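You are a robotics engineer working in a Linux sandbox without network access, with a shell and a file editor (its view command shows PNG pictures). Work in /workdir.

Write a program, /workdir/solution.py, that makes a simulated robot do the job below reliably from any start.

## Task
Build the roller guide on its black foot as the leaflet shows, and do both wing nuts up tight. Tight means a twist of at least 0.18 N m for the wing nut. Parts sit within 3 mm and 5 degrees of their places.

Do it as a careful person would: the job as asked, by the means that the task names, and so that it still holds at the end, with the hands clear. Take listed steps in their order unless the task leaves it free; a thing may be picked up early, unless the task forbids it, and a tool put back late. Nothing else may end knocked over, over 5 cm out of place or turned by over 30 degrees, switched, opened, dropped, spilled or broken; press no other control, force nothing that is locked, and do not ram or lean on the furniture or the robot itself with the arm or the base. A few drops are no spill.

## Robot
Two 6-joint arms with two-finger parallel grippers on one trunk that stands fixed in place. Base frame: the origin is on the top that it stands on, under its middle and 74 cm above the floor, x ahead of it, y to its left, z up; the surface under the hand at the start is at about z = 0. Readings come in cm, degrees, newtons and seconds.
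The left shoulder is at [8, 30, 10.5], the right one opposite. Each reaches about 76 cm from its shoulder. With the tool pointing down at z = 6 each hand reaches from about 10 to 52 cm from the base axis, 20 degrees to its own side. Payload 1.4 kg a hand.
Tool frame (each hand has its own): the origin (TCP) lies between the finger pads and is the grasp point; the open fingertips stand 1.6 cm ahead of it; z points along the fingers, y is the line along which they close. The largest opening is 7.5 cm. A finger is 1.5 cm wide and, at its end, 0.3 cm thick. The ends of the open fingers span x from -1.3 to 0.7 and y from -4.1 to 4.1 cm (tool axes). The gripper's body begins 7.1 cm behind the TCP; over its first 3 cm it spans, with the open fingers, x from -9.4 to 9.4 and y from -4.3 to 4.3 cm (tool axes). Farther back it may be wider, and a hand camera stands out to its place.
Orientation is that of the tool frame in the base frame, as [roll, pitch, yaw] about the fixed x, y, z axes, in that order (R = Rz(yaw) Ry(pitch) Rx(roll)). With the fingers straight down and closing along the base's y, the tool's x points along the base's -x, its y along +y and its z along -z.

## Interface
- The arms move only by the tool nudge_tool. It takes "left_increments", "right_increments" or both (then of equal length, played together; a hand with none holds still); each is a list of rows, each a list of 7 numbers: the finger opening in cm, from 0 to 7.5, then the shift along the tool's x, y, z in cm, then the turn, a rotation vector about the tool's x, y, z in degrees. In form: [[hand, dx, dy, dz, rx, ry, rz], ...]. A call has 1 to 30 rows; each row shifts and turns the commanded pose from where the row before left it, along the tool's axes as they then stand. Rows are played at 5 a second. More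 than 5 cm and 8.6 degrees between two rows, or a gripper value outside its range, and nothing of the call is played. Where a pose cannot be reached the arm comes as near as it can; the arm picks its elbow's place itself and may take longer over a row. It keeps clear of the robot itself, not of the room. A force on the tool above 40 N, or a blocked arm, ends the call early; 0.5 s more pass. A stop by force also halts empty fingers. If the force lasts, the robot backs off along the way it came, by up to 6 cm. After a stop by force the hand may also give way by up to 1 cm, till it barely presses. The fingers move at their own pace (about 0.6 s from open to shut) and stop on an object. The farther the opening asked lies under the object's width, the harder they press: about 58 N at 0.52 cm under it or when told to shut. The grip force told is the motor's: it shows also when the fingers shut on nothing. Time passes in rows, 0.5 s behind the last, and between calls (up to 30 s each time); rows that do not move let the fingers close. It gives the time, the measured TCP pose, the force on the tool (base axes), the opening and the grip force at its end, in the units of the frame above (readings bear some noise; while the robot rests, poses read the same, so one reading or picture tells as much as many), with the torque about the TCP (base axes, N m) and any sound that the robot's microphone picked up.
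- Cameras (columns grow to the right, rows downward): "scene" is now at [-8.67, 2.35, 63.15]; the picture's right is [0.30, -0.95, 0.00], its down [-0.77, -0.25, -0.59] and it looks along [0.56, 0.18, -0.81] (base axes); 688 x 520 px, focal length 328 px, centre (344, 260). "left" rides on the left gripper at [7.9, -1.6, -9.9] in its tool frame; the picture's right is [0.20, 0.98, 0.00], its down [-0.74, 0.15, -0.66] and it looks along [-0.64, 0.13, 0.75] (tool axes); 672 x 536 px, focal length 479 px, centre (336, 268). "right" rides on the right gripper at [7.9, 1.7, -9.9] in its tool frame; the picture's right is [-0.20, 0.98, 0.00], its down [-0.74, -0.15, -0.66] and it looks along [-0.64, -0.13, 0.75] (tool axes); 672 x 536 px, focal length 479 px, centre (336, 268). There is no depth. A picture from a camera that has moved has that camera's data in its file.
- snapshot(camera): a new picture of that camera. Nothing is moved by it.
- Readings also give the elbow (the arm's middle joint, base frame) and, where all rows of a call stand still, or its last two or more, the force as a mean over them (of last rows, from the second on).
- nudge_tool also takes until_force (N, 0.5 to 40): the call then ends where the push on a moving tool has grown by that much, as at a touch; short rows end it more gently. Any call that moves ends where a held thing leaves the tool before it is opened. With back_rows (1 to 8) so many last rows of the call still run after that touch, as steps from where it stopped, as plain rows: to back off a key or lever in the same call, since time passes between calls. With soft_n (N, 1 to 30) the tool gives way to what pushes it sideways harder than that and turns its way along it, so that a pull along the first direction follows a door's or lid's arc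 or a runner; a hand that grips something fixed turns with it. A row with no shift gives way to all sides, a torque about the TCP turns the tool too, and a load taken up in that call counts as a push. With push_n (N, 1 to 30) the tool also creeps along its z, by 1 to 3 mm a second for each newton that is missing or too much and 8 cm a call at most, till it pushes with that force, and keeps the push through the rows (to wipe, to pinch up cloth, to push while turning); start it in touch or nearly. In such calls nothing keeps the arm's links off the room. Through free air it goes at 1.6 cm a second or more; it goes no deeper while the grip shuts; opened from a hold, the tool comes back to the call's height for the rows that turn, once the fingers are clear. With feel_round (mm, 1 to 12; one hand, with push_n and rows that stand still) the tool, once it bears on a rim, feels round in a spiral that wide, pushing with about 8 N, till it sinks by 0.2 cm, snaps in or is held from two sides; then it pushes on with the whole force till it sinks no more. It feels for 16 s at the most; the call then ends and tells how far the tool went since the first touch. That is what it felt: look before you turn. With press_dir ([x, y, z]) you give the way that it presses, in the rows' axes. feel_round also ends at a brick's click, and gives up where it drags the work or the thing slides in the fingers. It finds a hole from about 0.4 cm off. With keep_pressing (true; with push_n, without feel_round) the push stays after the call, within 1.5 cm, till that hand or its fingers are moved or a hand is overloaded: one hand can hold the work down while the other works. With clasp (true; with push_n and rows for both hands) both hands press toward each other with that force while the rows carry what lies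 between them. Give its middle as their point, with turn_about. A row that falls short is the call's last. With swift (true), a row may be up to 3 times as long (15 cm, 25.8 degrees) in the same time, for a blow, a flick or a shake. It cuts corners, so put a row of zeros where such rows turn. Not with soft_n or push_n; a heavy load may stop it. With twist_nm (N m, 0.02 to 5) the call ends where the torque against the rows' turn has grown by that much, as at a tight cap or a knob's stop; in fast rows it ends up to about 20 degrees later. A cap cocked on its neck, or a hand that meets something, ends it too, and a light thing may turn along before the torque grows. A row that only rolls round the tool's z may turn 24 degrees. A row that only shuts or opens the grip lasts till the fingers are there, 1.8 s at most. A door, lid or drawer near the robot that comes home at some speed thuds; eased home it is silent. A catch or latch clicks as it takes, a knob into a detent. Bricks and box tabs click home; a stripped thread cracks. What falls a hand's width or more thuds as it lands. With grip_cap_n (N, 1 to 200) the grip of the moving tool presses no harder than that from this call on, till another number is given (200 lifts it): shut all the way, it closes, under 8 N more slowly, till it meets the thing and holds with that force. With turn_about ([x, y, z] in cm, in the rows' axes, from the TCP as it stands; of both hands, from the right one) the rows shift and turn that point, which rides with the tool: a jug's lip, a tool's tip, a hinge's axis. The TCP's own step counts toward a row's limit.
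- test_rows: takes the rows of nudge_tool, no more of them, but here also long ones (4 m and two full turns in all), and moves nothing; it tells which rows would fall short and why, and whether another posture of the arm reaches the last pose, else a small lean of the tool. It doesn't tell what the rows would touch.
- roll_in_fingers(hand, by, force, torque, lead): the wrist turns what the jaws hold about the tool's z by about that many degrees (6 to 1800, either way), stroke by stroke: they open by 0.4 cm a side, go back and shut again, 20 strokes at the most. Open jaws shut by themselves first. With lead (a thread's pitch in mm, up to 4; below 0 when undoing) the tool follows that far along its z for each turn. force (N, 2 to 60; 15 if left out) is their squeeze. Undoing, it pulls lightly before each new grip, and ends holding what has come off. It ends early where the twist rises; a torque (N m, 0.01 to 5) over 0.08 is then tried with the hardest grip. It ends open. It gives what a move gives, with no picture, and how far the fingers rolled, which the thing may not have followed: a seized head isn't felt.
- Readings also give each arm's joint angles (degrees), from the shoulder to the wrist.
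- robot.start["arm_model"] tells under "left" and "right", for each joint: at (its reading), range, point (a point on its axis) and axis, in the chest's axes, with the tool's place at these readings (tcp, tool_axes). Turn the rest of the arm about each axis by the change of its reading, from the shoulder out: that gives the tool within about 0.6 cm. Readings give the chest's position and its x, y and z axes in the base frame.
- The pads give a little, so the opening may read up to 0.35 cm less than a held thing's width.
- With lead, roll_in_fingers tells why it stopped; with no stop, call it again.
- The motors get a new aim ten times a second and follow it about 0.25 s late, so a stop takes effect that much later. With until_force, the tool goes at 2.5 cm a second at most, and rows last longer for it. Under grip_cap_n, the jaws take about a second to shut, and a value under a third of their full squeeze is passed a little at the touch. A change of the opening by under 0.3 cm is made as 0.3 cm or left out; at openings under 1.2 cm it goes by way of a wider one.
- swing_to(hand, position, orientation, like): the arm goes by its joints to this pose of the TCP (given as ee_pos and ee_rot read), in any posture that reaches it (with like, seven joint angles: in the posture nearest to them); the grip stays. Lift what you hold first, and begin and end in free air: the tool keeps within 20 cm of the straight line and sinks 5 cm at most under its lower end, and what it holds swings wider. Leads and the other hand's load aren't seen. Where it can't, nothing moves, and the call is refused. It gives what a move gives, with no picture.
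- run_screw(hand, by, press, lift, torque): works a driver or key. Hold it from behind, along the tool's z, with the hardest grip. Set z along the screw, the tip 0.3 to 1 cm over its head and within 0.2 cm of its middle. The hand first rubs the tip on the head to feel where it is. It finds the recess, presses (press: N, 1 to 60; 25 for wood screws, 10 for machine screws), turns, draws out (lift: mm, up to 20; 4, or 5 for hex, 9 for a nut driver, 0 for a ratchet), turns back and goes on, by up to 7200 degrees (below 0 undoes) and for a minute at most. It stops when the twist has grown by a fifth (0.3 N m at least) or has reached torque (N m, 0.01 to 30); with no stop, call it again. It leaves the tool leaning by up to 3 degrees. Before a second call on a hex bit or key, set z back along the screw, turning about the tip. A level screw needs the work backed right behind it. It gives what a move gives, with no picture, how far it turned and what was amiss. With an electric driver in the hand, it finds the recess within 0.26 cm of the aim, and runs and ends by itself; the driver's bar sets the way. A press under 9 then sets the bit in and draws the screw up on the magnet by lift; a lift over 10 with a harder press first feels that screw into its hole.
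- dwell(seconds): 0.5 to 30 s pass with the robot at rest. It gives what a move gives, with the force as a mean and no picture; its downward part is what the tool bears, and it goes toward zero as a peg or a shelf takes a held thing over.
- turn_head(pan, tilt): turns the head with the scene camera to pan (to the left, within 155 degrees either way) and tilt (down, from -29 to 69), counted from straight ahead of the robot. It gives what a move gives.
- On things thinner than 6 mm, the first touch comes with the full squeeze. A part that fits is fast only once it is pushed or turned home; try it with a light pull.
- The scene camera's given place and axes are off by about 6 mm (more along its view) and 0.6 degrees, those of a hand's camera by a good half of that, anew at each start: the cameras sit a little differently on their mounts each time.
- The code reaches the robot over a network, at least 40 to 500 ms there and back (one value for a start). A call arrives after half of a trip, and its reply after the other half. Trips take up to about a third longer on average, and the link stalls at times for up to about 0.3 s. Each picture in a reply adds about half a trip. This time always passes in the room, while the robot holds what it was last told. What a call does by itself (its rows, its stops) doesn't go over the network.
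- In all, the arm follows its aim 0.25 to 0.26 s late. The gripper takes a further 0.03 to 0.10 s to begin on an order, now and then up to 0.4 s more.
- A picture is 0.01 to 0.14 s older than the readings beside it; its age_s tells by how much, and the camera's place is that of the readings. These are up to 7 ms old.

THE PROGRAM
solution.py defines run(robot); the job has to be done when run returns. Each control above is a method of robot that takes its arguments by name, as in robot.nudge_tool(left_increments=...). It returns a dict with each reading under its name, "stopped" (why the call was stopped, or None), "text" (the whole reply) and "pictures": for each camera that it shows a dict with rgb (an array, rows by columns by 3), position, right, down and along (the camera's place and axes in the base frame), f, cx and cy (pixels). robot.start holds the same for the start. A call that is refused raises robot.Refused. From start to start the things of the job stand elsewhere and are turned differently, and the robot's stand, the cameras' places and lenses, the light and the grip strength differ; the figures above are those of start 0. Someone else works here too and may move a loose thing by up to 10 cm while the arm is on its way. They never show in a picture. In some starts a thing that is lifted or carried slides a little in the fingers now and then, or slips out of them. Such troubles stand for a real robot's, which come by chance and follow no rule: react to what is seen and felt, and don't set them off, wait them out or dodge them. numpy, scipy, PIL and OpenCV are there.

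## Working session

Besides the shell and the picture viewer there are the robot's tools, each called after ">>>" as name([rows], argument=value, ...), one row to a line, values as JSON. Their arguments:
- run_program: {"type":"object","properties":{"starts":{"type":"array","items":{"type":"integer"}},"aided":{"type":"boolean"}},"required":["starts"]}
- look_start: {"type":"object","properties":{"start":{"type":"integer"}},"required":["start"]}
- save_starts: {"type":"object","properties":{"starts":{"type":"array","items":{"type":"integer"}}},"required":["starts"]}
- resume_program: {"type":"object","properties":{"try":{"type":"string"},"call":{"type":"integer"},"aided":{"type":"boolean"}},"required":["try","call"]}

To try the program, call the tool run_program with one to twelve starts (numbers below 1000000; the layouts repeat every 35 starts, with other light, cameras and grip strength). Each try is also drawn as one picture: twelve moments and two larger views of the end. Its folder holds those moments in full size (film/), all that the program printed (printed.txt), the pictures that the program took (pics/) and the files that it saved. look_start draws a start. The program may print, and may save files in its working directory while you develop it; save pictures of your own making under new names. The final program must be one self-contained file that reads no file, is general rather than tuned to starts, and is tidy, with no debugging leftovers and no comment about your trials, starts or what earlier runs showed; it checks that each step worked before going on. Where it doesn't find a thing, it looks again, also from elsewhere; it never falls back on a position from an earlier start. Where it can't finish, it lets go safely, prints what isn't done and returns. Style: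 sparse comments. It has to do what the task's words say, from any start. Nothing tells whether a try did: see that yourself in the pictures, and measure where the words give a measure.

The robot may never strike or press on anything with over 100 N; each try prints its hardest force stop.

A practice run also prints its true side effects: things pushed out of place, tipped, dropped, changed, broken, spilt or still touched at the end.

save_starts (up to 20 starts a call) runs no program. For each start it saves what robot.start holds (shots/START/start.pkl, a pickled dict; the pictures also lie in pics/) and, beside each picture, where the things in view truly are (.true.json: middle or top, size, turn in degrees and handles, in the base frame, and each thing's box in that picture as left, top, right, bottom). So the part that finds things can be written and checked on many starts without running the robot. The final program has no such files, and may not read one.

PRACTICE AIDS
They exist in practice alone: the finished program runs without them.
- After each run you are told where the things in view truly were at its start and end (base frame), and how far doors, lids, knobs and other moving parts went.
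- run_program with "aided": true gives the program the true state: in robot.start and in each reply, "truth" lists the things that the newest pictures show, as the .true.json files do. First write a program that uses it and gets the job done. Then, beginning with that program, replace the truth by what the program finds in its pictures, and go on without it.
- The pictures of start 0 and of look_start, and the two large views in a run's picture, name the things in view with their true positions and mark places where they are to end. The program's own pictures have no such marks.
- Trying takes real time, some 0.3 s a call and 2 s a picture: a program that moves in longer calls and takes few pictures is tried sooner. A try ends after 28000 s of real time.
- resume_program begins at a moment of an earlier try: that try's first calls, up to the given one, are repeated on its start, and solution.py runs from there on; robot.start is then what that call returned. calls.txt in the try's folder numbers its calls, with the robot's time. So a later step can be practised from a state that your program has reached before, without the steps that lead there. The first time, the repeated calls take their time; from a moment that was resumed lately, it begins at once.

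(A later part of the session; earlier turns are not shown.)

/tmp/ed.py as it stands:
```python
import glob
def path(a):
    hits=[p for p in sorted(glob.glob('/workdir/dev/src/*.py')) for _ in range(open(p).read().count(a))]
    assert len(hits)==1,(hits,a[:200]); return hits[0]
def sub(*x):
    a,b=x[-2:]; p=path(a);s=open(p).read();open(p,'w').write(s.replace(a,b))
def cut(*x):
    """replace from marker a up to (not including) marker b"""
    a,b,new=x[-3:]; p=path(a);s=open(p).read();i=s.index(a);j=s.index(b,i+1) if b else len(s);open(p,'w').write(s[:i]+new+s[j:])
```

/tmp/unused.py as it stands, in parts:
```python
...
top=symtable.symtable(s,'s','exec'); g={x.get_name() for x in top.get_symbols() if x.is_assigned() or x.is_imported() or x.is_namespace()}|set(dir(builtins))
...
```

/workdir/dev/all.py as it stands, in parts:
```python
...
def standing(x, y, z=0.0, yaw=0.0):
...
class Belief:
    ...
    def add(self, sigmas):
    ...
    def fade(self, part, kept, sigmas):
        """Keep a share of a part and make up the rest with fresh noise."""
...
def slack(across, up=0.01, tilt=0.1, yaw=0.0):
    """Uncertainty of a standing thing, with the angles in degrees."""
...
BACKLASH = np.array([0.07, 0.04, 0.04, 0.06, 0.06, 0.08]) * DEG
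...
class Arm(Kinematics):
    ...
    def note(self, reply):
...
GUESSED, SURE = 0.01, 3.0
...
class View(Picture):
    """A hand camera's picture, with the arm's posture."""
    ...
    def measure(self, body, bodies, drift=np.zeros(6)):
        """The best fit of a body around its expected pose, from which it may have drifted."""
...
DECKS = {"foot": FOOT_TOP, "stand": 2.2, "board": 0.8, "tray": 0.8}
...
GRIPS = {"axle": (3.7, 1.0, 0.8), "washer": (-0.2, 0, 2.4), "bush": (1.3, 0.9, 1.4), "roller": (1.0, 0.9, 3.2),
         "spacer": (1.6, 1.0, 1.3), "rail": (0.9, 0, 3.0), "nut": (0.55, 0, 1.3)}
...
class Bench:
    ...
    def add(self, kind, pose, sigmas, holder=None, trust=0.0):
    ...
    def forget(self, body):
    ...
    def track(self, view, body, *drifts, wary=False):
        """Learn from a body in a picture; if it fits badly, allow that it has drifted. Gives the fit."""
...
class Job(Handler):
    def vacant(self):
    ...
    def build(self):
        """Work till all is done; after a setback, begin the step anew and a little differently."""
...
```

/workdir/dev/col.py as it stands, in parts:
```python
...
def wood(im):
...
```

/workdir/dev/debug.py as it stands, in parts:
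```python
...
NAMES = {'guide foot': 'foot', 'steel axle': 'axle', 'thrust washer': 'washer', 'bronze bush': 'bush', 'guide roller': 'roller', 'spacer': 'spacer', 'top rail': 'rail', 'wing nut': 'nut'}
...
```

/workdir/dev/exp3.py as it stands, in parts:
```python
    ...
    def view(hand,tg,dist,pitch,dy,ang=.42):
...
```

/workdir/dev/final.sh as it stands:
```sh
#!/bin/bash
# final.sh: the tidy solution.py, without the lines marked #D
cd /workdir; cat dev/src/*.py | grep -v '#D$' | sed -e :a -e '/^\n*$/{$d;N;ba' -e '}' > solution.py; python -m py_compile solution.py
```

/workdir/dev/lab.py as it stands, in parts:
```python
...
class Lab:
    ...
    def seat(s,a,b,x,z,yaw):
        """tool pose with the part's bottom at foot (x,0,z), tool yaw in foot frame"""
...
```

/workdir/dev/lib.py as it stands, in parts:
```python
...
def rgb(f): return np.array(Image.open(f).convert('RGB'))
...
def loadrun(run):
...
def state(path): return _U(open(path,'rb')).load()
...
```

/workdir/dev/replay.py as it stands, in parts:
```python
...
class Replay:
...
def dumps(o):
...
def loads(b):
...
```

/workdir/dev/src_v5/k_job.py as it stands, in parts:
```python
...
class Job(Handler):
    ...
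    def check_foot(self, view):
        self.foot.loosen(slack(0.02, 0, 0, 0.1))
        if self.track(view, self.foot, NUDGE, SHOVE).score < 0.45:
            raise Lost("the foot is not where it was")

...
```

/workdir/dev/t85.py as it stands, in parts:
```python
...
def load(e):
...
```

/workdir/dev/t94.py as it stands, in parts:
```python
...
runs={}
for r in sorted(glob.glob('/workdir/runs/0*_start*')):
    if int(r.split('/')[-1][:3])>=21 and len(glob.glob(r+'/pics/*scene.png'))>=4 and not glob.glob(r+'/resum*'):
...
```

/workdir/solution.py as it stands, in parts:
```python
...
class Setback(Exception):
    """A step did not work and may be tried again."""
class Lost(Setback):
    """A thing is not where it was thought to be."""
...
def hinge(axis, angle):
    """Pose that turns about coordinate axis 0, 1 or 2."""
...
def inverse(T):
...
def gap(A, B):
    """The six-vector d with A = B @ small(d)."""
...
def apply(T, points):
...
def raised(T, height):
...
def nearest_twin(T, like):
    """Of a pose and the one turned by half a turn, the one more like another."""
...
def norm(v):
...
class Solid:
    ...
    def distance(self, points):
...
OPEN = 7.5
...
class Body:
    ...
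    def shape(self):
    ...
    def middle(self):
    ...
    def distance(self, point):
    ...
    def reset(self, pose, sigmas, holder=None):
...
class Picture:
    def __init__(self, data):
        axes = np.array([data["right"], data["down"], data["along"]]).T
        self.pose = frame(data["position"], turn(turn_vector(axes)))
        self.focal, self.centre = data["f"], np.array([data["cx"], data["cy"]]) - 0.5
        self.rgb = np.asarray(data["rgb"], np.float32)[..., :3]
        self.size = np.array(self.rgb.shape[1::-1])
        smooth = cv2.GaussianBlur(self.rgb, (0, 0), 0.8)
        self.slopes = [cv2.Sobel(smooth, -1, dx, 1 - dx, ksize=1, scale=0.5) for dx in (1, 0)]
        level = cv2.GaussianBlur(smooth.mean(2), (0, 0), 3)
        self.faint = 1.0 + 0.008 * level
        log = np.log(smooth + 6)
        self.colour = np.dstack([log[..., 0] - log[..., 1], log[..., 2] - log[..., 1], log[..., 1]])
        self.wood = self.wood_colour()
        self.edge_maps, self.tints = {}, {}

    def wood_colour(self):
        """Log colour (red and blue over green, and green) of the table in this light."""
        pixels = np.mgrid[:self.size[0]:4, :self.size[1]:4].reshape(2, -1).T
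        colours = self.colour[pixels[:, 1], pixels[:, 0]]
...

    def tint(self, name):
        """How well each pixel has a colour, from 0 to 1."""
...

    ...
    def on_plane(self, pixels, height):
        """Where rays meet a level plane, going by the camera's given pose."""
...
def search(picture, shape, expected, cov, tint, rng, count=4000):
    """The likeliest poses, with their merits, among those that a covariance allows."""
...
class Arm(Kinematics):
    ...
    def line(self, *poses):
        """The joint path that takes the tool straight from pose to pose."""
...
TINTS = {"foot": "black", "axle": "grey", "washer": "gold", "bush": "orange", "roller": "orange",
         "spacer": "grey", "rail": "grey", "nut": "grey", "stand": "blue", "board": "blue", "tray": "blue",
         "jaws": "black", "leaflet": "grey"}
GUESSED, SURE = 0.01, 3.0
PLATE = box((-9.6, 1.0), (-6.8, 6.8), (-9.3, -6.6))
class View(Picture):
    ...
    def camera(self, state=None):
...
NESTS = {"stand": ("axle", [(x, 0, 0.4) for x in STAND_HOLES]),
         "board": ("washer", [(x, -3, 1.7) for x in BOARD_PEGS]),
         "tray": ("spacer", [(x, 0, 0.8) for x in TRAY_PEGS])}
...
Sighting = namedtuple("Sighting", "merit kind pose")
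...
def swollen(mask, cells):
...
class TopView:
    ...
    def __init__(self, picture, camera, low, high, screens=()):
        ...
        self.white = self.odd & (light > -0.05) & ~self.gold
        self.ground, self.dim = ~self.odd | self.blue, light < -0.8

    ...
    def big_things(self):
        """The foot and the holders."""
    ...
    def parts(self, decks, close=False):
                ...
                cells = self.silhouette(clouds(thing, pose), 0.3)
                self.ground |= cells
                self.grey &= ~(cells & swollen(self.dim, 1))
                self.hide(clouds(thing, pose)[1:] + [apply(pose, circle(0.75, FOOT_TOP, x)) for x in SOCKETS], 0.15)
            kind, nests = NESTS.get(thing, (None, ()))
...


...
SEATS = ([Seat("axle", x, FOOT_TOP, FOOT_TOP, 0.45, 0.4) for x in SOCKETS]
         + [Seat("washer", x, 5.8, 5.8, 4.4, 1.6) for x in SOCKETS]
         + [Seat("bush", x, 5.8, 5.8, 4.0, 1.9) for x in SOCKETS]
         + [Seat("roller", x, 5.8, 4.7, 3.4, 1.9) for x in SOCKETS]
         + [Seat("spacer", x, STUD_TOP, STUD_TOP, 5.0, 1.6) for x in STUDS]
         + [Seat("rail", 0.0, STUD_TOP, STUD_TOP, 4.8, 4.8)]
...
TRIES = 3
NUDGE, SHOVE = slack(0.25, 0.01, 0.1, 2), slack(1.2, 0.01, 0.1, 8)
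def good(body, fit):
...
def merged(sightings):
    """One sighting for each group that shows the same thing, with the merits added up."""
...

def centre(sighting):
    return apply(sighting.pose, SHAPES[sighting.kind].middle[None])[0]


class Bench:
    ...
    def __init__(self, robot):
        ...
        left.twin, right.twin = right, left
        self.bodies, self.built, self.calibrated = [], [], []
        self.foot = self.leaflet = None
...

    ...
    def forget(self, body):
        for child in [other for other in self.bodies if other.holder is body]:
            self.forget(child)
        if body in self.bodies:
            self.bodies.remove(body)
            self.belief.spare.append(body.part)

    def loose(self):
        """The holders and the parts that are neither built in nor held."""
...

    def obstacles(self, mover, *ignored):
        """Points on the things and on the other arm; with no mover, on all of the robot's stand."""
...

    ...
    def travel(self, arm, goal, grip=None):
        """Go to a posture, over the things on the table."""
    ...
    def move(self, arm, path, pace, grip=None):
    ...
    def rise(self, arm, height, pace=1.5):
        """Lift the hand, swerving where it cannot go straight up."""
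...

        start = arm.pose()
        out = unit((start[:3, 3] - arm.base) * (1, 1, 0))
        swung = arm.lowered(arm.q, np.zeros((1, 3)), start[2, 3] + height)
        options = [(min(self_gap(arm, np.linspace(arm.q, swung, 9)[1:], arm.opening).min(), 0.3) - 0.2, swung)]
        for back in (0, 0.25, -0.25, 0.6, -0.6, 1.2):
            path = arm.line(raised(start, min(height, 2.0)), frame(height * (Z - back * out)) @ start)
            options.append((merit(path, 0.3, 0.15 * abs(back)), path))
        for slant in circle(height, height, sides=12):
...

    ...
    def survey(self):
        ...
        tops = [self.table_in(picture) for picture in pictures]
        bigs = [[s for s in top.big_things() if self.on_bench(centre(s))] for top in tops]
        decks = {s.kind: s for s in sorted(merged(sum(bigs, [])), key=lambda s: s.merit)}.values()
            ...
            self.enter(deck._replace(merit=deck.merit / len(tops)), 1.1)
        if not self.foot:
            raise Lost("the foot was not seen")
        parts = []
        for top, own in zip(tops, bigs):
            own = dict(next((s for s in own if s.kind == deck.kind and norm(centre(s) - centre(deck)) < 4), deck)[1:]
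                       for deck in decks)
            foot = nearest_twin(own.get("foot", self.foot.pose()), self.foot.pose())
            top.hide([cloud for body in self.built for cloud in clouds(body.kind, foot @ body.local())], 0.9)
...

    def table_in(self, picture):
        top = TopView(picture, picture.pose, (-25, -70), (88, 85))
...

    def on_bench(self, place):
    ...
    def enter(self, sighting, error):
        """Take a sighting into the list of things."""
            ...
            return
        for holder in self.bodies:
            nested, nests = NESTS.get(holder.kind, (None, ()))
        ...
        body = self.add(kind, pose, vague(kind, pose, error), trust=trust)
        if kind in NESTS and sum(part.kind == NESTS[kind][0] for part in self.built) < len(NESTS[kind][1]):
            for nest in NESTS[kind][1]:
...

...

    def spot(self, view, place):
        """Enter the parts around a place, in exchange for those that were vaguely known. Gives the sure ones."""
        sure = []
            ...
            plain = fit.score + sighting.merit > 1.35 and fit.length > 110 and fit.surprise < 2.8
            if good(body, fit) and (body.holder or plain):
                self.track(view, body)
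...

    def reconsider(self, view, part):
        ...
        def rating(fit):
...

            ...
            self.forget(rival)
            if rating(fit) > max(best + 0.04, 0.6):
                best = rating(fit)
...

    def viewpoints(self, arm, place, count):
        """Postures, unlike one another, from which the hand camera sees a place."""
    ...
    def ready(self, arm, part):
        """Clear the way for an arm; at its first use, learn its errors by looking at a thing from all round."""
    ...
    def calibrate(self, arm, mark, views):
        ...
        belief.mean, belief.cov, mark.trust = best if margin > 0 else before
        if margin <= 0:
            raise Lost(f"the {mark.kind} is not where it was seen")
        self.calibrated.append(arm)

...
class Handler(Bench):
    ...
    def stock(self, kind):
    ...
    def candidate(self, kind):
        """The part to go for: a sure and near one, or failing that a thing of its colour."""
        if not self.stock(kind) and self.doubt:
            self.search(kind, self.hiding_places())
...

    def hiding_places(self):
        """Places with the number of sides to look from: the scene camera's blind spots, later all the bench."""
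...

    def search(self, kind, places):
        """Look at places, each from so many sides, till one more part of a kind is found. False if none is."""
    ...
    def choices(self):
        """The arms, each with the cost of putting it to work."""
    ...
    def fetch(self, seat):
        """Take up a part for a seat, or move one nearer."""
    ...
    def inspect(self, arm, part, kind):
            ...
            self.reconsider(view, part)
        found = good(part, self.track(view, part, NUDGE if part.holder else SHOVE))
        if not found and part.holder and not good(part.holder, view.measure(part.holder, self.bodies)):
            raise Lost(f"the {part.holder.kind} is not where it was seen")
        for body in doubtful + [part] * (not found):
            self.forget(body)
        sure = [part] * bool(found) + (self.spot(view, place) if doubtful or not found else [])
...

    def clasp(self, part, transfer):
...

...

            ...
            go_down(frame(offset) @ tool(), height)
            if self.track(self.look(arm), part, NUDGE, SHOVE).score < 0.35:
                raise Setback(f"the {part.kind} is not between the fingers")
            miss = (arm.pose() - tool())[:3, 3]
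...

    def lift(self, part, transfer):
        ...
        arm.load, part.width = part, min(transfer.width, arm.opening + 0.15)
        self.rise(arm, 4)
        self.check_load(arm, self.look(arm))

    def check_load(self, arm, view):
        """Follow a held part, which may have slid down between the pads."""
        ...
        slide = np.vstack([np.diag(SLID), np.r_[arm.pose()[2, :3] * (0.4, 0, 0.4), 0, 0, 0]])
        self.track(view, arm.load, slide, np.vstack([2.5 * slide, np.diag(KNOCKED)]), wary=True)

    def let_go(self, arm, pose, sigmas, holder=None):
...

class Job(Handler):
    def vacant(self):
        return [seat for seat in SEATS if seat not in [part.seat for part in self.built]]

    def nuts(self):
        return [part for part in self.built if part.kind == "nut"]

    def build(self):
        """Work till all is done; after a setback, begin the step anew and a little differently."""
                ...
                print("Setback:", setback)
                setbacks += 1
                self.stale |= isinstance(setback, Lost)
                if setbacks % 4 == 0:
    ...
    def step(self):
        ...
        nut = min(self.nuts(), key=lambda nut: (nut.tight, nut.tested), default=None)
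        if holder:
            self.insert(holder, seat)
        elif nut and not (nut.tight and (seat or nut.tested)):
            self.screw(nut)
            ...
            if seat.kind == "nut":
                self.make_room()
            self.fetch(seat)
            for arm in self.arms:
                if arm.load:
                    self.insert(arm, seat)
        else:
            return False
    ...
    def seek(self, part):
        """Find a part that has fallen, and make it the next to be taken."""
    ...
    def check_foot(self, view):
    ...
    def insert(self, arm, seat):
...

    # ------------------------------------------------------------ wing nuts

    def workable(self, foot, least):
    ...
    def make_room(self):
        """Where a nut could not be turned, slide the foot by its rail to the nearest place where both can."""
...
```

```bash
cd /workdir/dev; export OMP_NUM_THREADS=1; cat > t95.py <<'EOF'
"""scores of built (present) and vacant (absent) parts in pictures taken with an empty hand near the foot"""
from replay import *
import replay
replay.say=lambda *a:None; replay.truly=lambda *a:None; replay.keep=lambda j:None
OUT=[]
def test(j,view):
    if view.arm.load or view.opening<7 and not j._conf: return
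    if any(b.kind=='rail' for b in j.built): return
    for b in j.built:
        if b.kind in('washer','bush') and any(o.kind=='roller' and o.seat.x==b.seat.x for o in j.built): continue
        f=view.measure(b,j.bodies,slack(.06,.03,1)); OUT.append((b.kind+('R' if b.kind=='axle' and any(o.kind=='roller' and o.seat.x==b.seat.x for o in j.built) else ''),1,f.score,f.length,f.share,j.robot.n))
    v=j.vacant()
    for s in v:
        if s.kind==v[0].kind:
            b=j.add(s.kind,standing(s.x,0,s.rest),slack(.06,.03,1),j.foot,SURE); f=view.measure(b,j.bodies,slack(.06,.03,1)); j.forget(b); OUT.append((s.kind,0,f.score,f.length,f.share,j.robot.n))
cal=Job.calibrate
def calibrate(j,arm,mark,views):
    cal(j,arm,mark,views)
    if mark is j.foot:
        for v in views: j.track(v,j.foot); test(j,v); j.belief.fade(arm.lash,0,BACKLASH)
look=Job.look; conf=Job.confirm
def look2(j,arm): j._v=look(j,arm); return j._v
def confirm(j,arm,part): conf(j,arm,part); j._conf=True; test(j,j._v); j._conf=False
Job._conf=False; Job.look=look2; Job.confirm=confirm
def calibrate2(j,arm,mark,views):
    cal(j,arm,mark,views); keepm=j.belief.mean.copy(),j.belief.cov.copy(),list(j.belief.spare)
    if mark is j.foot:
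        k=loads(dumps(j)); k.robot=j.robot; a=k.arms[j.arms.index(arm)]
        for v in views:
            v.arm=a; k.belief.fade(a.lash,0,BACKLASH); k.track(v,k.foot); test(k,v)
Job.calibrate=calibrate2
for run in sys.argv[2:]:
    R=Replay('/workdir/runs/'+run); replay.PROXY=R
    try: Job(R).build()
    except End: pass
    print(run,R.n,len(OUT),flush=True)
pickle.dump(OUT,open(sys.argv[1],'wb'))
EOF
export SRC=/workdir/dev/src_v9; (timeout 560 python t95.py /tmp/o0 038_start71 038_start88 038_start104 > /tmp/l0 2>&1 &  timeout 560 python t95.py /tmp/o1 038_start93 038_start96 038_start102 > /tmp/l1 2>&1; wait); tail -5 /tmp/l0 /tmp/l1; python - <<'EOF'
import pickle,numpy as np
O=pickle.load(open('/tmp/o0','rb'))+pickle.load(open('/tmp/o1','rb'))
for k in('axle','axleR','washer','bush','roller','spacer'):
  for p in(1,0):
    s=np.array([o[2] for o in O if o[0]==k and o[1]==p and o[3]>60])
    if len(s): print(k,p,len(s),np.percentile(s,[0,2,10,50,90,98,100]).round(2))
EOF
```

```text
axle 1 145 [0.69 0.74 0.8  0.87 0.95 0.97 0.98]
axle 0 143 [0.04 0.05 0.08 0.17 0.32 0.42 0.44]
axleR 1 47 [0.72 0.73 0.82 0.9  0.97 0.98 0.99]
washer 1 103 [0.76 0.82 0.85 0.94 0.97 0.99 1.  ]
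washer 0 30 [0.02 0.02 0.03 0.12 0.23 0.31 0.33]
bush 1 68 [0.79 0.79 0.84 0.92 0.96 0.97 0.98]
bush 0 36 [0.06 0.2  0.3  0.4  0.48 0.52 0.56]
roller 1 94 [0.77 0.79 0.85 0.92 0.95 0.98 0.99]
roller 0 39 [0.04 0.13 0.18 0.29 0.42 0.5  0.51]
spacer 1 21 [0.81 0.82 0.86 0.94 0.97 0.98 0.98]
spacer 0 9 [0.12 0.14 0.2  0.33 0.4  0.42 0.42]tail: option used in invalid context -- 5
```

```bash
cd /workdir; cat > /tmp/e2.py <<'EOF'
import sys
sys.path.insert(0,'/workdir/dev')
from ed import *
# burnt-out red
sub('''        self.wood = self.wood_colour()
''','''        self.wood = self.wood_colour(smooth.max(2) < 250)
        burnt = smooth[..., 0] >= 250
        self.colour[burnt, 0] = np.maximum(self.colour[burnt, 0], self.wood[0])
''')
cut('''    def wood_colour(self):''','''    def tint(self, name):''','''    def wood_colour(self, unburnt):
        """Log colour (red and blue over green, and green) of the table in this light."""
        pixels = np.mgrid[:self.size[0]:4, :self.size[1]:4].reshape(2, -1).T
        colours, unburnt = (image[pixels[:, 1], pixels[:, 0]] for image in (self.colour, unburnt))
        red, blue, light = colours.T
        woody = (red - blue > 0.1) & (red < 0.22) & (blue > -0.3) & (light > 4.3)
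        near = norm(self.on_plane(pixels, 0) - (25, 0, 0)) < 40
        for chosen in (woody & near, woody):
            if chosen.sum() > 300:
                hued = chosen & unburnt if (chosen & unburnt).sum() > 60 else chosen
                return np.r_[np.median(colours[hued, :2], 0), np.median(light[chosen])]
        return np.array([0.08, -0.15, 5.1])

''')
# steel on the foot
sub('''        self.ground, self.dim = ~self.odd | self.blue, light < -0.8''','''        self.ground, self.light = ~self.odd | self.blue, colour[..., 2]''')
sub('''                self.ground |= cells
                self.grey &= ~(cells & swollen(self.dim, 1))
''','''                dim = self.light < np.median(np.r_[self.light[cells & self.shown & self.black], -1.1]) + 0.4
                self.ground |= cells
                self.grey &= ~(cells & swollen(dim, 1))
''')
# decks
cut('''        bigs = [[s for s in top.big_things()''','''        parts = []
''','''        bigs = [best_of_each(map(self.weighed, top.big_things())) for top in tops]
        decks = best_of_each(merged(sum(bigs, [])))
        for deck in decks:
            self.enter(deck._replace(merit=deck.merit / len(tops)), 1.1)
        if not self.foot:
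            raise Lost("the foot was not seen")
        if all(deck.kind != "foot" for deck in decks):
            decks.append(Sighting(0, "foot", self.foot.pose()))
''')
sub('''            foot = nearest_twin(own.get("foot", self.foot.pose()), self.foot.pose())''','''            foot = nearest_twin(own["foot"], self.foot.pose())''')
sub('''    def table_in(self, picture):''','''    def weighed(self, sighting):
        """A sighting of the foot or a holder, with the merit that is left in view of what is known."""
        merit, place = sighting.merit * self.on_bench(centre(sighting)), centre(sighting)
        if sighting.kind == "foot" and self.foot and self.foot.trust >= SURE:
            merit *= norm(place - self.foot.middle()) < 15
        elif sighting.kind == "foot":
            merit = merit ** 4 * 0.2 ** sum(norm(place - decoy) < 8 for decoy in self.decoys)
        return sighting._replace(merit=merit)

    def table_in(self, picture):''')
sub('''def centre(sighting):''','''def best_of_each(sightings):
    return list({s.kind: s for s in sorted(sightings, key=lambda s: s.merit) if s.merit > 0}.values())


def centre(sighting):''')
cut('''            if not self.foot:
                if pose[:2, 0] @''','''        for holder in self.bodies:''','''            if not self.foot or self.foot.trust < SURE:
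                self.forget(self.foot)
                if pose[:2, 0] @ (self.arms[0].base - pose[:3, 3])[:2] < 0:
                    pose = pose @ hinge(2, np.pi)  # so that the far seats are filled first
                self.foot = self.add(kind, pose, slack(error, yaw=4), trust=0.5)
            else:
                pose = nearest_twin(pose, self.foot.pose())
                if norm(gap(pose, self.foot.pose()) * (1, 1, 0, 0, 0, 12)) > 3.5:
                    self.foot.reset(pose, slack(1.6, yaw=6))
            return
''')
sub('''        for child in [other for other in self.bodies if other.holder is body]:
            self.forget(child)
        if body in self.bodies:
            self.bodies.remove(body)
''','''        if body in self.bodies:
            for child in [other for other in self.bodies if other.holder is body]:
                self.forget(child)
            self.bodies.remove(body)
''')
sub('''        self.bodies, self.built, self.calibrated = [], [], []''','''        self.bodies, self.built, self.calibrated, self.decoys = [], [], [], []''')
sub('''        if margin <= 0:
            raise Lost(f"the {mark.kind}''','''        if margin <= 0:
            self.decoys.append(mark.middle())
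            raise Lost(f"the {mark.kind}''')
# clashes
sub('''    def spot(self, view, place):
        """Enter the parts''','''    def clashes(self, part, pose):
        """Whether a loose part at a pose would reach into what is built, other than a pin that it stands on."""
        points, radius = apply(pose, part.shape.skin), part.shape.corners[:, 1].max()
        for body in [self.foot] + self.built if not part.holder else ():
            pin = norm((body.pose() - pose)[:2, 3]) < 0.5 and body.shape.corners[:, 1].max() < radius
            inside = apply(inverse(body.pose()), points)
            if not pin and min(solid.distance(inside).min() for solid in body.shape.solids) < -0.45:
                return True
        return False

    def spot(self, view, place):
        """Enter the parts''')
sub('''            if good(body, fit) and (body.holder or plain):''','''            if good(body, fit) and (body.holder or plain) and not self.clashes(body, view.camera() @ fit.pose):''')
sub('''            if rating(fit) > max(best + 0.04, 0.6):''','''            if rating(fit) > max(best + 0.04, 0.6) and not self.clashes(part, view.camera() @ fit.pose):''')
sub('''        found = good(part, self.track(view, part, NUDGE if part.holder else SHOVE))
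''','''        found = good(part, self.track(view, part, NUDGE if part.holder else SHOVE))
        found = found and not self.clashes(part, part.pose())
''')
sub('''        for body in doubtful + [part] * (not found):
''','''        for body in [body for body in doubtful if body.trust < LIKELY] + [part] * (not found):
''')
sub('''GUESSED, SURE = 0.01, 3.0''','''GUESSED, LIKELY, SURE = 0.01, 0.6, 3.0''')
cut('''        if not self.stock(kind) and self.doubt:''','''    def hiding_places''','''        def lookalike(body):
            surplus = all(seat.kind != body.kind for seat in self.vacant())
            return (TINTS[body.kind] == TINTS[kind] and (body.trust < LIKELY or surplus)
                    and not body.holder and body.failures < TRIES)

        def cost(body):
            return (norm(body.middle() - self.arms[0].base) / 100 - 4 * min(body.trust, 0.3) + body.failures
                    + (-0.5 if body.holder else 0.8 * (self.foot.distance(body.middle()) < 2.5)))

        if not self.stock(kind) and self.doubt:
            self.search(kind, self.hiding_places())
        parts = self.stock(kind) or [body for body in self.loose() if self.doubt and lookalike(body)]
        if not parts:
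            raise Lost(f"no {kind} was seen")
        return min(parts, key=cost)

''')
sub('''    def vacant(self):
        return [seat for seat in SEATS if seat not in [part.seat for part in self.built]]

''','')
sub('''    def obstacles(self, mover, *ignored):''','''    def vacant(self):
        return [seat for seat in SEATS if seat not in [part.seat for part in self.built]]

    def obstacles(self, mover, *ignored):''')
sub('''        if kind in NESTS and sum(part.kind == NESTS[kind][0] for part in self.built) < len(NESTS[kind][1]):''',
    '''        if kind in NESTS and any(seat.kind == NESTS[kind][0] for seat in self.vacant()):''')
# in the hand
sub('''NUDGE, SHOVE).score < 0.35:
                raise Setback(f"the {part.kind} is not between''','''NUDGE, SHOVE).score < 0.45:
                raise Setback(f"the {part.kind} is not between''')
sub('''        self.rise(arm, 4)
        self.check_load(arm, self.look(arm))
''','''        start = arm.pose()
        self.rise(arm, 4)
        if self.check_load(arm, self.look(arm)).score < 0.5:
            self.move(arm, arm.line(raised(start, 2), start), 0.6)
            self.forget(self.let_go(arm, part.pose(), NUDGE))
            raise Lost(f"what was lifted is no {part.kind}")
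''')
sub('''        self.track(view, arm.load, slide,''','''        return self.track(view, arm.load, slide,''')
# audit
sub('''class Job(Handler):
''','''class Job(Handler):
    """Takes the leaflet's steps one after another."""

    def __init__(self, robot):
        super().__init__(robot)
        self.audited = None

''')
sub('''                setbacks += 1
''','''                setbacks, self.audited = setbacks + 1, None
''')
sub('''        if holder:
            self.insert(holder, seat)
''','''        if self.foot.trust < SURE:
            self.ready(min(self.arms, key=lambda arm: norm(self.foot.middle() - arm.base)), self.foot)
        if holder:
            self.insert(holder, seat)
''')
sub('''                self.make_room()
            self.fetch(seat)
''','''                self.make_room()
            elif self.built and seat.kind != self.audited:
                self.audit()
                self.audited = seat.kind
            self.fetch(seat)
''')
sub('''    # ------------------------------------------------------------ wing nuts
''','''    def audit(self):
        """See that the parts built in so far are still there; one that is not is loose again."""
        rolled = [part.seat.x for part in self.built if part.kind == "roller"]
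        scores = {part: [] for part in self.built if part.kind not in ("washer", "bush") or part.seat.x not in rolled}
        place = self.foot.middle()
        arm, _ = min(self.choices(), key=lambda choice: choice[1] + 9 * (not any(
            True for _ in self.viewpoints(choice[0], place, 1))))
        self.ready(arm, self.foot)
        for q in self.viewpoints(arm, place, 5):
            self.travel(arm, q, OPEN)
            view = self.look(arm)
            self.check_foot(view)
            for part in list(scores):
                fit = view.measure(part, self.bodies, slack(0.06, 0.03, 1))
                say('   audit', part.kind, part.seat.x, fit.score, int(fit.length))  #D
                if fit.length > 60:
                    scores[part].append(fit.score)
                    if fit.score > 0.62:
                        del scores[part]
            if not scores:
                return
        for part in reversed(scores):
            if len(scores[part]) > 1:
                self.built.remove(part)
                self.seek(part)
                raise Setback(f"a {part.kind} has come off")

    # ------------------------------------------------------------ wing nuts
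''')
sub('''        arm, _ = min(self.choices(), key=lambda choice: choice[1] + 9 * (not any(
            True for _ in self.viewpoints(choice[0], place, 1))))
''','''        arm, _ = min(self.choices(), key=lambda choice: choice[1] - len(list(self.viewpoints(choice[0], place, 3))))
''')
EOF
python /tmp/e2.py; dev/final.sh; python dev/unused.py; awk 'length > 120 {print FNR": "length}' solution.py; cd dev; export OMP_NUM_THREADS=1; python t94.py 108 109 24 112; python t93.py
```

```text
unused ['run']
108 M | X
109 M | X
24 M was(18,54) was(16,50) was(14,45) | X nut(37,-5)0.5 nut(46,9)0.5 axl(6,18)0.2 nut(7,80)0.2 nut(53,46)0.2 axl(6,-3)0.2 axl(53,39)0.2
112 M | X was(22,38)0.4 was(22,43)0.4 bus(34,56)0.3 bus(36,58)0.3 rai(59,11)0.3 rai(60,26)0.2 rai(60,39)0.2
survey lea(57,17)1.0 sta(39,33)0.6 boa(21,42)0.6 foo(15,9)0.5 tra(30,-6)0.9 spa(30,-8)0.0 spa(30,-3)0.0 bus(45,20)0.9 rai(38,-7)0.9 nut(40,11)0.9 bus(18,27)0.9 rol(33,14)0.9 rol(26,12)0.8 spa(26,-20)0.8 nut(15,-8)0.8 rol(21,-15)0.8 spa(41,-19)0.7 bus(37,47)0.6 was(16,38)0.4 axl(39,28)0.3 axl(40,37)0.2 axl(39,33)0.2 was(19,48)0.2 was(18,43)0.2
calibrated 0 0.87
359_right 0.7235068321055281
[]Traceback (most recent call last):
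  File "/workdir/dev/t93.py", line 25, in <module>
    im=np.zeros(top.shown.shape+(3,),np.uint8); im[top.shown]=(120,100,60); im[top.grey&top.shown]=(200,200,200); im[top.dim&top.shown]=(255,0,0)
                                                                                                                     ^^^^^^^
AttributeError: 'TopView' object has no attribute 'dim'
```

```bash
cd /workdir/dev; export OMP_NUM_THREADS=1; sed -i 's/; im\[top.dim&top.shown\]=(255,0,0)//' t93.py; python t93.py | tail -16 | cut -c1-200; cat > t96.py <<'EOF'
"""spot() on logged hand pictures against the truth"""
from lib import *
import lib,copy,os
lib.say=lambda *a:None
def views(run):
    L,P=loadrun(run); S=sorted((int(f[-7:-4]),f) for f in glob.glob(run+'/state*.pkl'))
    for n,f in S:
        for p in [p for p in P if p['hand']!='scene' and p['n']<=n][-1:]+[p for p in P if p['hand']!='scene' and p['n']>n][:1]:
            j=state(f); j.decoys=[]; arm=j.arms[p['hand']=='right']
            if arm not in j.calibrated or arm.load or len(j.built)>15: continue
            arm.note(dict(p['rd'],stopped=None)); yield j,View({'pictures':{arm.name:dict(p,rgb=rgb(p['file']))}},arm),p
tot=[0,0,0,0]
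for run in sys.argv[1:]:
    out=[]
    for j,v,p in views(run):
        T=[(NAMES[t['name']],np.array(t['centre'])) for t in p['truth'] if t['name'] in NAMES]
        for b in j.loose():
            if b.kind in GRIPS: j.forget(b)
        for b in j.bodies:
            if b.kind in DECKS: j.track(v,b,NUDGE)
        place=v.arm.pose()[:3,3]*(1,1,0); sure=j.spot(v,place)
        for b in j.loose():
            if b.kind in GRIPS and b.trust>GUESSED:
                ok=any(k==b.kind and norm(c-b.middle())<2 for k,c in T); tot[2*(b in sure)+ok]+=1
                if not ok and b in sure: out.append('%d:%s%s'%(p['n'],b.kind,b.middle().round()))
    print(run[-12:],*out,flush=True)
print('unsure wrong/right, sure wrong/right',tot)
EOF
R=$(ls -d ../runs/038_*); (timeout 550 python t96.py $(echo "$R" | head -6) > /tmp/l0 2>&1 & timeout 550 python t96.py $(echo "$R" | tail -6) > /tmp/l1 2>&1; wait); cat /tmp/l0 /tmp/l1 | cut -c1-300
```

```text
359_right 0.7235068321055281
[]
363_right 0.0
[]
378_right 0.8183466521449134
[]
382_right 0.8809416490942072
[]
384_right 0.0
[]
406_right 0.8412108612118743
[]
408_right 0.8150615802129446
[]
411_right 0.8997283019007691
[('nut', array([21.4, 11.5,  0.8]), np.float64(0.62)), ('nut', array([10.7,  8.4,  2.4]), np.float64(0.59))]
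038_start101
038_start102
038_start104
/038_start71
/038_start75 149:nut[36.  5.  1.] 258:nut[36.  5.  1.] 260:axle[57. -5.  0.] 310:nut[36.  5.  1.]
/038_start82
unsure wrong/right, sure wrong/right [22, 2, 4, 165]
/038_start88 73:axle[19. 12.  2.] 212:nut[36.  9.  1.]
/038_start91 146:bush[39. 29.  2.] 337:nut[ 52. -20.   1.] 337:nut[43. -6.  1.]
/038_start93
/038_start95
/038_start96 395:nut[16. -8.  1.]
/038_start99
unsure wrong/right, sure wrong/right [22, 5, 6, 157]
```

>>> save_starts(starts=[1000,1001,1002,1003,1004,1005,1006,1007,1008,1009,1010,1011,1012,1013,1014,1015,1016,1017,1018,1019])

```text
shots/1000: start.pkl, pics/000_scene.true.json, pics/000_right.true.json, pics/000_left.true.json
shots/1001: start.pkl, pics/000_scene.true.json, pics/000_right.true.json, pics/000_left.true.json
shots/1002: start.pkl, pics/000_scene.true.json, pics/000_right.true.json, pics/000_left.true.json
shots/1003: start.pkl, pics/000_scene.true.json, pics/000_right.true.json, pics/000_left.true.json
shots/1004: start.pkl, pics/000_scene.true.json, pics/000_right.true.json, pics/000_left.true.json
shots/1005: start.pkl, pics/000_scene.true.json, pics/000_right.true.json, pics/000_left.true.json
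shots/1006: start.pkl, pics/000_scene.true.json, pics/000_right.true.json, pics/000_left.true.json
shots/1007: start.pkl, pics/000_scene.true.json, pics/000_right.true.json, pics/000_left.true.json
shots/1008: start.pkl, pics/000_scene.true.json, pics/000_right.true.json, pics/000_left.true.json
shots/1009: start.pkl, pics/000_scene.true.json, pics/000_right.true.json, pics/000_left.true.json
shots/1010: start.pkl, pics/000_scene.true.json, pics/000_right.true.json, pics/000_left.true.json
shots/1011: start.pkl, pics/000_scene.true.json, pics/000_right.true.json, pics/000_left.true.json
shots/1012: start.pkl, pics/000_scene.true.json, pics/000_right.true.json, pics/000_left.true.json
shots/1013: start.pkl, pics/000_scene.true.json, pics/000_right.true.json, pics/000_left.true.json
shots/1014: start.pkl, pics/000_scene.true.json, pics/000_right.true.json, pics/000_left.true.json
shots/1015: start.pkl, pics/000_scene.true.json, pics/000_right.true.json, pics/000_left.true.json
shots/1016: start.pkl, pics/000_scene.true.json, pics/000_right.true.json, pics/000_left.true.json
shots/1017: start.pkl, pics/000_scene.true.json, pics/000_right.true.json, pics/000_left.true.json
shots/1018: start.pkl, pics/000_scene.true.json, pics/000_right.true.json, pics/000_left.true.json
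shots/1019: start.pkl, pics/000_scene.true.json, pics/000_right.true.json, pics/000_left.true.json
```

```bash
cd /workdir
df -h /workdir | tail -1; export OMP_NUM_THREADS=1; sed -n 30,80p dev/dry.py | cut -c1-220
```

```text
/dev/vda        252G   11G   71G  14% /
                if over.max()>3*DEG or norm(gap(k.nominal(a),s.C[h])[:3])>1: short=True; _say('SHORT',(over/DEG).round(),norm(gap(k.nominal(a),s.C[h])[:3]))
                if self_gap(k,a,s.w[h])+k.shyness<0: short=True; _say('SHORT guard',self_gap(k,a,s.w[h])+k.shyness)
                s.q[h]=s.q[h].clip(a-FRICTION_LAG,a+FRICTION_LAG).clip(k.low,k.high); s.w[h]=r[0] or s.target
        s.t+=.8; return s.reply(short)
GOODFIT=types.SimpleNamespace(score=np.float64(.9),share=np.float64(1),length=np.float64(300))
class Dry(Job):
    def survey(s):
        for a in s.arms: s.park(a)
        if s.foot: return
        s.leaflet=s.add('leaflet',s.L,slack(.1))
        for k,P in s.T:
            if k=='foot': s.enter(Sighting(3,k,P),.1)
            else: s.add(k,P,slack(.1),trust=3)
    def spot(s,*a): pass
    def reconsider(s,*a): pass
    def look(s,arm): s.robot.pics+=1; s.robot.t+=.3; return types.SimpleNamespace(q=arm.q)
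    def track(s,view,body,*d,wary=False): return GOODFIT
    def clasp(s,part,tr): s.robot.target=tr.width-.1; return Job.clasp(s,part,tr)
    def half_turn(s,arm,nut,stroke):
        s.robot.target=1.25; s.robot.twist=.6*(nut.turned>11.5*np.pi); return Job.half_turn(s,arm,nut,stroke)
def holders(s):
    out=[]
    for t in truth(s):
        if t['name']=='thrust washer' and 'b' not in out: pass
    return out
if __name__=='__main__':
  for s in (map(int,sys.argv[1:]) if sys.argv[1:] else range(35)):
    OUT.clear(); st=start(s); r=Fake(st); t=time.time(); j=Dry(r); j.T=layout(s); j.L=find_leaflet(Picture(st['pictures']['scene']))[1]
    n={k:sum(x.kind==k for x in SEATS)-sum(x[0]==k for x in j.T) for k in GRIPS}
    res='done'; rng=np.random.default_rng(s)
    for k,v in n.items():
        for _ in range(v if k!='axle' else 0):
            while True:
                p=np.r_[rng.uniform(12,50),rng.uniform(-25,45),0]
                if min(norm(apply(P,SHAPES[q].skin)-p).min() for q,P in j.T)>3+SHAPES[k].radius and apply(inverse(j.L),p[None])[0,0]<-6 and min(norm(p-a.base) for a in j.arms)>18: break
            j.T.append((k,standing(*p,rng.uniform(0,3))))
    if n['axle']:
        j.T=[e for e in j.T if e[0]!='axle']+[('axle',standing(40+4.5*i,-30,.4)) for i in range(3)]
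    import os
    for k in os.environ.get('LIE','').split():
        i=[i for i,e in enumerate(j.T) if e[0]==k][0]; del j.T[i]
        while True:
            p=np.r_[rng.uniform(8,60),rng.uniform(-25,50),0]
            if min(norm(apply(P,SHAPES[q].skin)-p).min() for q,P in j.T)>.5+SHAPES[k].radius and apply(inverse(j.L),p[None])[0,0]<-6 and min(norm(p-a.base) for a in j.arms)>16 and norm(p)>14: break
        j.T.append((k,standing(*p,rng.uniform(0,6.3))@postures(k)[-1][0]))
    try: j.build(); j.stand_clear()
    except Setback as e: res='FAIL %s'%e
    except Exception: res=traceback.format_exc()[-700:]
    open('/tmp/dry%d.txt'%s,'w').write('\n'.join(OUT))
    ev=[o[:60] for o in OUT if o.startswith(('SETB','slide','route','SHORT'))]
    print(s,res,'%.0fs sim %.0f calls %d pics %d asks %d relays %d'%(time.time()-t,r.t,r.n,r.pics,getattr(r,'asks',0),sum(o.startswith('set down') for o in OUT)),*list(dict.fromkeys(ev))[:4],sep=' | ',flush=True)
```

>>> save_starts(starts=[1020,1021,1022,1023,1024,1025,1026,1027,1028,1029,1030,1031,1032,1033,1034,1035,1036,1037,1038,1039])

```text
shots/1020: start.pkl, pics/000_scene.true.json, pics/000_right.true.json, pics/000_left.true.json
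shots/1021: start.pkl, pics/000_scene.true.json, pics/000_right.true.json, pics/000_left.true.json
shots/1022: start.pkl, pics/000_scene.true.json, pics/000_right.true.json, pics/000_left.true.json
shots/1023: start.pkl, pics/000_scene.true.json, pics/000_right.true.json, pics/000_left.true.json
shots/1024: start.pkl, pics/000_scene.true.json, pics/000_right.true.json, pics/000_left.true.json
shots/1025: start.pkl, pics/000_scene.true.json, pics/000_right.true.json, pics/000_left.true.json
shots/1026: start.pkl, pics/000_scene.true.json, pics/000_right.true.json, pics/000_left.true.json
shots/1027: start.pkl, pics/000_scene.true.json, pics/000_right.true.json, pics/000_left.true.json
shots/1028: start.pkl, pics/000_scene.true.json, pics/000_right.true.json, pics/000_left.true.json
shots/1029: start.pkl, pics/000_scene.true.json, pics/000_right.true.json, pics/000_left.true.json
shots/1030: start.pkl, pics/000_scene.true.json, pics/000_right.true.json, pics/000_left.true.json
shots/1031: start.pkl, pics/000_scene.true.json, pics/000_right.true.json, pics/000_left.true.json
shots/1032: start.pkl, pics/000_scene.true.json, pics/000_right.true.json, pics/000_left.true.json
shots/1033: start.pkl, pics/000_scene.true.json, pics/000_right.true.json, pics/000_left.true.json
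shots/1034: start.pkl, pics/000_scene.true.json, pics/000_right.true.json, pics/000_left.true.json
shots/1035: start.pkl, pics/000_scene.true.json, pics/000_right.true.json, pics/000_left.true.json
shots/1036: start.pkl, pics/000_scene.true.json, pics/000_right.true.json, pics/000_left.true.json
shots/1037: start.pkl, pics/000_scene.true.json, pics/000_right.true.json, pics/000_left.true.json
shots/1038: start.pkl, pics/000_scene.true.json, pics/000_right.true.json, pics/000_left.true.json
shots/1039: start.pkl, pics/000_scene.true.json, pics/000_right.true.json, pics/000_left.true.json
```

>>> save_starts(starts=[1040,1041,1042,1043,1044,1045,1046,1047,1048,1049,1050,1051,1052,1053,1054,1055,1056,1057,1058,1059])

```text
shots/1040: start.pkl, pics/000_scene.true.json, pics/000_right.true.json, pics/000_left.true.json
shots/1041: start.pkl, pics/000_scene.true.json, pics/000_right.true.json, pics/000_left.true.json
shots/1042: start.pkl, pics/000_scene.true.json, pics/000_right.true.json, pics/000_left.true.json
shots/1043: start.pkl, pics/000_scene.true.json, pics/000_right.true.json, pics/000_left.true.json
shots/1044: start.pkl, pics/000_scene.true.json, pics/000_right.true.json, pics/000_left.true.json
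shots/1045: start.pkl, pics/000_scene.true.json, pics/000_right.true.json, pics/000_left.true.json
shots/1046: start.pkl, pics/000_scene.true.json, pics/000_right.true.json, pics/000_left.true.json
shots/1047: start.pkl, pics/000_scene.true.json, pics/000_right.true.json, pics/000_left.true.json
shots/1048: start.pkl, pics/000_scene.true.json, pics/000_right.true.json, pics/000_left.true.json
shots/1049: start.pkl, pics/000_scene.true.json, pics/000_right.true.json, pics/000_left.true.json
shots/1050: start.pkl, pics/000_scene.true.json, pics/000_right.true.json, pics/000_left.true.json
shots/1051: start.pkl, pics/000_scene.true.json, pics/000_right.true.json, pics/000_left.true.json
shots/1052: start.pkl, pics/000_scene.true.json, pics/000_right.true.json, pics/000_left.true.json
shots/1053: start.pkl, pics/000_scene.true.json, pics/000_right.true.json, pics/000_left.true.json
shots/1054: start.pkl, pics/000_scene.true.json, pics/000_right.true.json, pics/000_left.true.json
shots/1055: start.pkl, pics/000_scene.true.json, pics/000_right.true.json, pics/000_left.true.json
shots/1056: start.pkl, pics/000_scene.true.json, pics/000_right.true.json, pics/000_left.true.json
shots/1057: start.pkl, pics/000_scene.true.json, pics/000_right.true.json, pics/000_left.true.json
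shots/1058: start.pkl, pics/000_scene.true.json, pics/000_right.true.json, pics/000_left.true.json
shots/1059: start.pkl, pics/000_scene.true.json, pics/000_right.true.json, pics/000_left.true.json
```

>>> save_starts(starts=[1060,1061,1062,1063,1064,1065,1066,1067,1068,1069,1070,1071,1072,1073,1074,1075,1076,1077,1078,1079])

```text
shots/1060: start.pkl, pics/000_scene.true.json, pics/000_right.true.json, pics/000_left.true.json
shots/1061: start.pkl, pics/000_scene.true.json, pics/000_right.true.json, pics/000_left.true.json
shots/1062: start.pkl, pics/000_scene.true.json, pics/000_right.true.json, pics/000_left.true.json
shots/1063: start.pkl, pics/000_scene.true.json, pics/000_right.true.json, pics/000_left.true.json
shots/1064: start.pkl, pics/000_scene.true.json, pics/000_right.true.json, pics/000_left.true.json
shots/1065: start.pkl, pics/000_scene.true.json, pics/000_right.true.json, pics/000_left.true.json
shots/1066: start.pkl, pics/000_scene.true.json, pics/000_right.true.json, pics/000_left.true.json
shots/1067: start.pkl, pics/000_scene.true.json, pics/000_right.true.json, pics/000_left.true.json
shots/1068: start.pkl, pics/000_scene.true.json, pics/000_right.true.json, pics/000_left.true.json
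shots/1069: start.pkl, pics/000_scene.true.json, pics/000_right.true.json, pics/000_left.true.json
shots/1070: start.pkl, pics/000_scene.true.json, pics/000_right.true.json, pics/000_left.true.json
shots/1071: start.pkl, pics/000_scene.true.json, pics/000_right.true.json, pics/000_left.true.json
shots/1072: start.pkl, pics/000_scene.true.json, pics/000_right.true.json, pics/000_left.true.json
shots/1073: start.pkl, pics/000_scene.true.json, pics/000_right.true.json, pics/000_left.true.json
shots/1074: start.pkl, pics/000_scene.true.json, pics/000_right.true.json, pics/000_left.true.json
shots/1075: start.pkl, pics/000_scene.true.json, pics/000_right.true.json, pics/000_left.true.json
shots/1076: start.pkl, pics/000_scene.true.json, pics/000_right.true.json, pics/000_left.true.json
shots/1077: start.pkl, pics/000_scene.true.json, pics/000_right.true.json, pics/000_left.true.json
shots/1078: start.pkl, pics/000_scene.true.json, pics/000_right.true.json, pics/000_left.true.json
shots/1079: start.pkl, pics/000_scene.true.json, pics/000_right.true.json, pics/000_left.true.json
```

>>> save_starts(starts=[1080,1081,1082,1083,1084,1085,1086,1087,1088,1089,1090,1091,1092,1093,1094,1095,1096,1097,1098,1099])

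```text
shots/1080: start.pkl, pics/000_scene.true.json, pics/000_right.true.json, pics/000_left.true.json
shots/1081: start.pkl, pics/000_scene.true.json, pics/000_right.true.json, pics/000_left.true.json
shots/1082: start.pkl, pics/000_scene.true.json, pics/000_right.true.json, pics/000_left.true.json
shots/1083: start.pkl, pics/000_scene.true.json, pics/000_right.true.json, pics/000_left.true.json
shots/1084: start.pkl, pics/000_scene.true.json, pics/000_right.true.json, pics/000_left.true.json
shots/1085: start.pkl, pics/000_scene.true.json, pics/000_right.true.json, pics/000_left.true.json
shots/1086: start.pkl, pics/000_scene.true.json, pics/000_right.true.json, pics/000_left.true.json
shots/1087: start.pkl, pics/000_scene.true.json, pics/000_right.true.json, pics/000_left.true.json
shots/1088: start.pkl, pics/000_scene.true.json, pics/000_right.true.json, pics/000_left.true.json
shots/1089: start.pkl, pics/000_scene.true.json, pics/000_right.true.json, pics/000_left.true.json
shots/1090: start.pkl, pics/000_scene.true.json, pics/000_right.true.json, pics/000_left.true.json
shots/1091: start.pkl, pics/000_scene.true.json, pics/000_right.true.json, pics/000_left.true.json
shots/1092: start.pkl, pics/000_scene.true.json, pics/000_right.true.json, pics/000_left.true.json
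shots/1093: start.pkl, pics/000_scene.true.json, pics/000_right.true.json, pics/000_left.true.json
shots/1094: start.pkl, pics/000_scene.true.json, pics/000_right.true.json, pics/000_left.true.json
shots/1095: start.pkl, pics/000_scene.true.json, pics/000_right.true.json, pics/000_left.true.json
shots/1096: start.pkl, pics/000_scene.true.json, pics/000_right.true.json, pics/000_left.true.json
shots/1097: start.pkl, pics/000_scene.true.json, pics/000_right.true.json, pics/000_left.true.json
shots/1098: start.pkl, pics/000_scene.true.json, pics/000_right.true.json, pics/000_left.true.json
shots/1099: start.pkl, pics/000_scene.true.json, pics/000_right.true.json, pics/000_left.true.json
```

>>> save_starts(starts=[1100,1101,1102,1103,1104,1105,1106,1107,1108,1109,1110,1111,1112,1113,1114,1115,1116,1117,1118,1119])

```text
shots/1100: start.pkl, pics/000_scene.true.json, pics/000_right.true.json, pics/000_left.true.json
shots/1101: start.pkl, pics/000_scene.true.json, pics/000_right.true.json, pics/000_left.true.json
shots/1102: start.pkl, pics/000_scene.true.json, pics/000_right.true.json, pics/000_left.true.json
shots/1103: start.pkl, pics/000_scene.true.json, pics/000_right.true.json, pics/000_left.true.json
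shots/1104: start.pkl, pics/000_scene.true.json, pics/000_right.true.json, pics/000_left.true.json
shots/1105: start.pkl, pics/000_scene.true.json, pics/000_right.true.json, pics/000_left.true.json
shots/1106: start.pkl, pics/000_scene.true.json, pics/000_right.true.json, pics/000_left.true.json
shots/1107: start.pkl, pics/000_scene.true.json, pics/000_right.true.json, pics/000_left.true.json
shots/1108: start.pkl, pics/000_scene.true.json, pics/000_right.true.json, pics/000_left.true.json
shots/1109: start.pkl, pics/000_scene.true.json, pics/000_right.true.json, pics/000_left.true.json
shots/1110: start.pkl, pics/000_scene.true.json, pics/000_right.true.json, pics/000_left.true.json
shots/1111: start.pkl, pics/000_scene.true.json, pics/000_right.true.json, pics/000_left.true.json
shots/1112: start.pkl, pics/000_scene.true.json, pics/000_right.true.json, pics/000_left.true.json
shots/1113: start.pkl, pics/000_scene.true.json, pics/000_right.true.json, pics/000_left.true.json
shots/1114: start.pkl, pics/000_scene.true.json, pics/000_right.true.json, pics/000_left.true.json
shots/1115: start.pkl, pics/000_scene.true.json, pics/000_right.true.json, pics/000_left.true.json
shots/1116: start.pkl, pics/000_scene.true.json, pics/000_right.true.json, pics/000_left.true.json
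shots/1117: start.pkl, pics/000_scene.true.json, pics/000_right.true.json, pics/000_left.true.json
shots/1118: start.pkl, pics/000_scene.true.json, pics/000_right.true.json, pics/000_left.true.json
shots/1119: start.pkl, pics/000_scene.true.json, pics/000_right.true.json, pics/000_left.true.json
```

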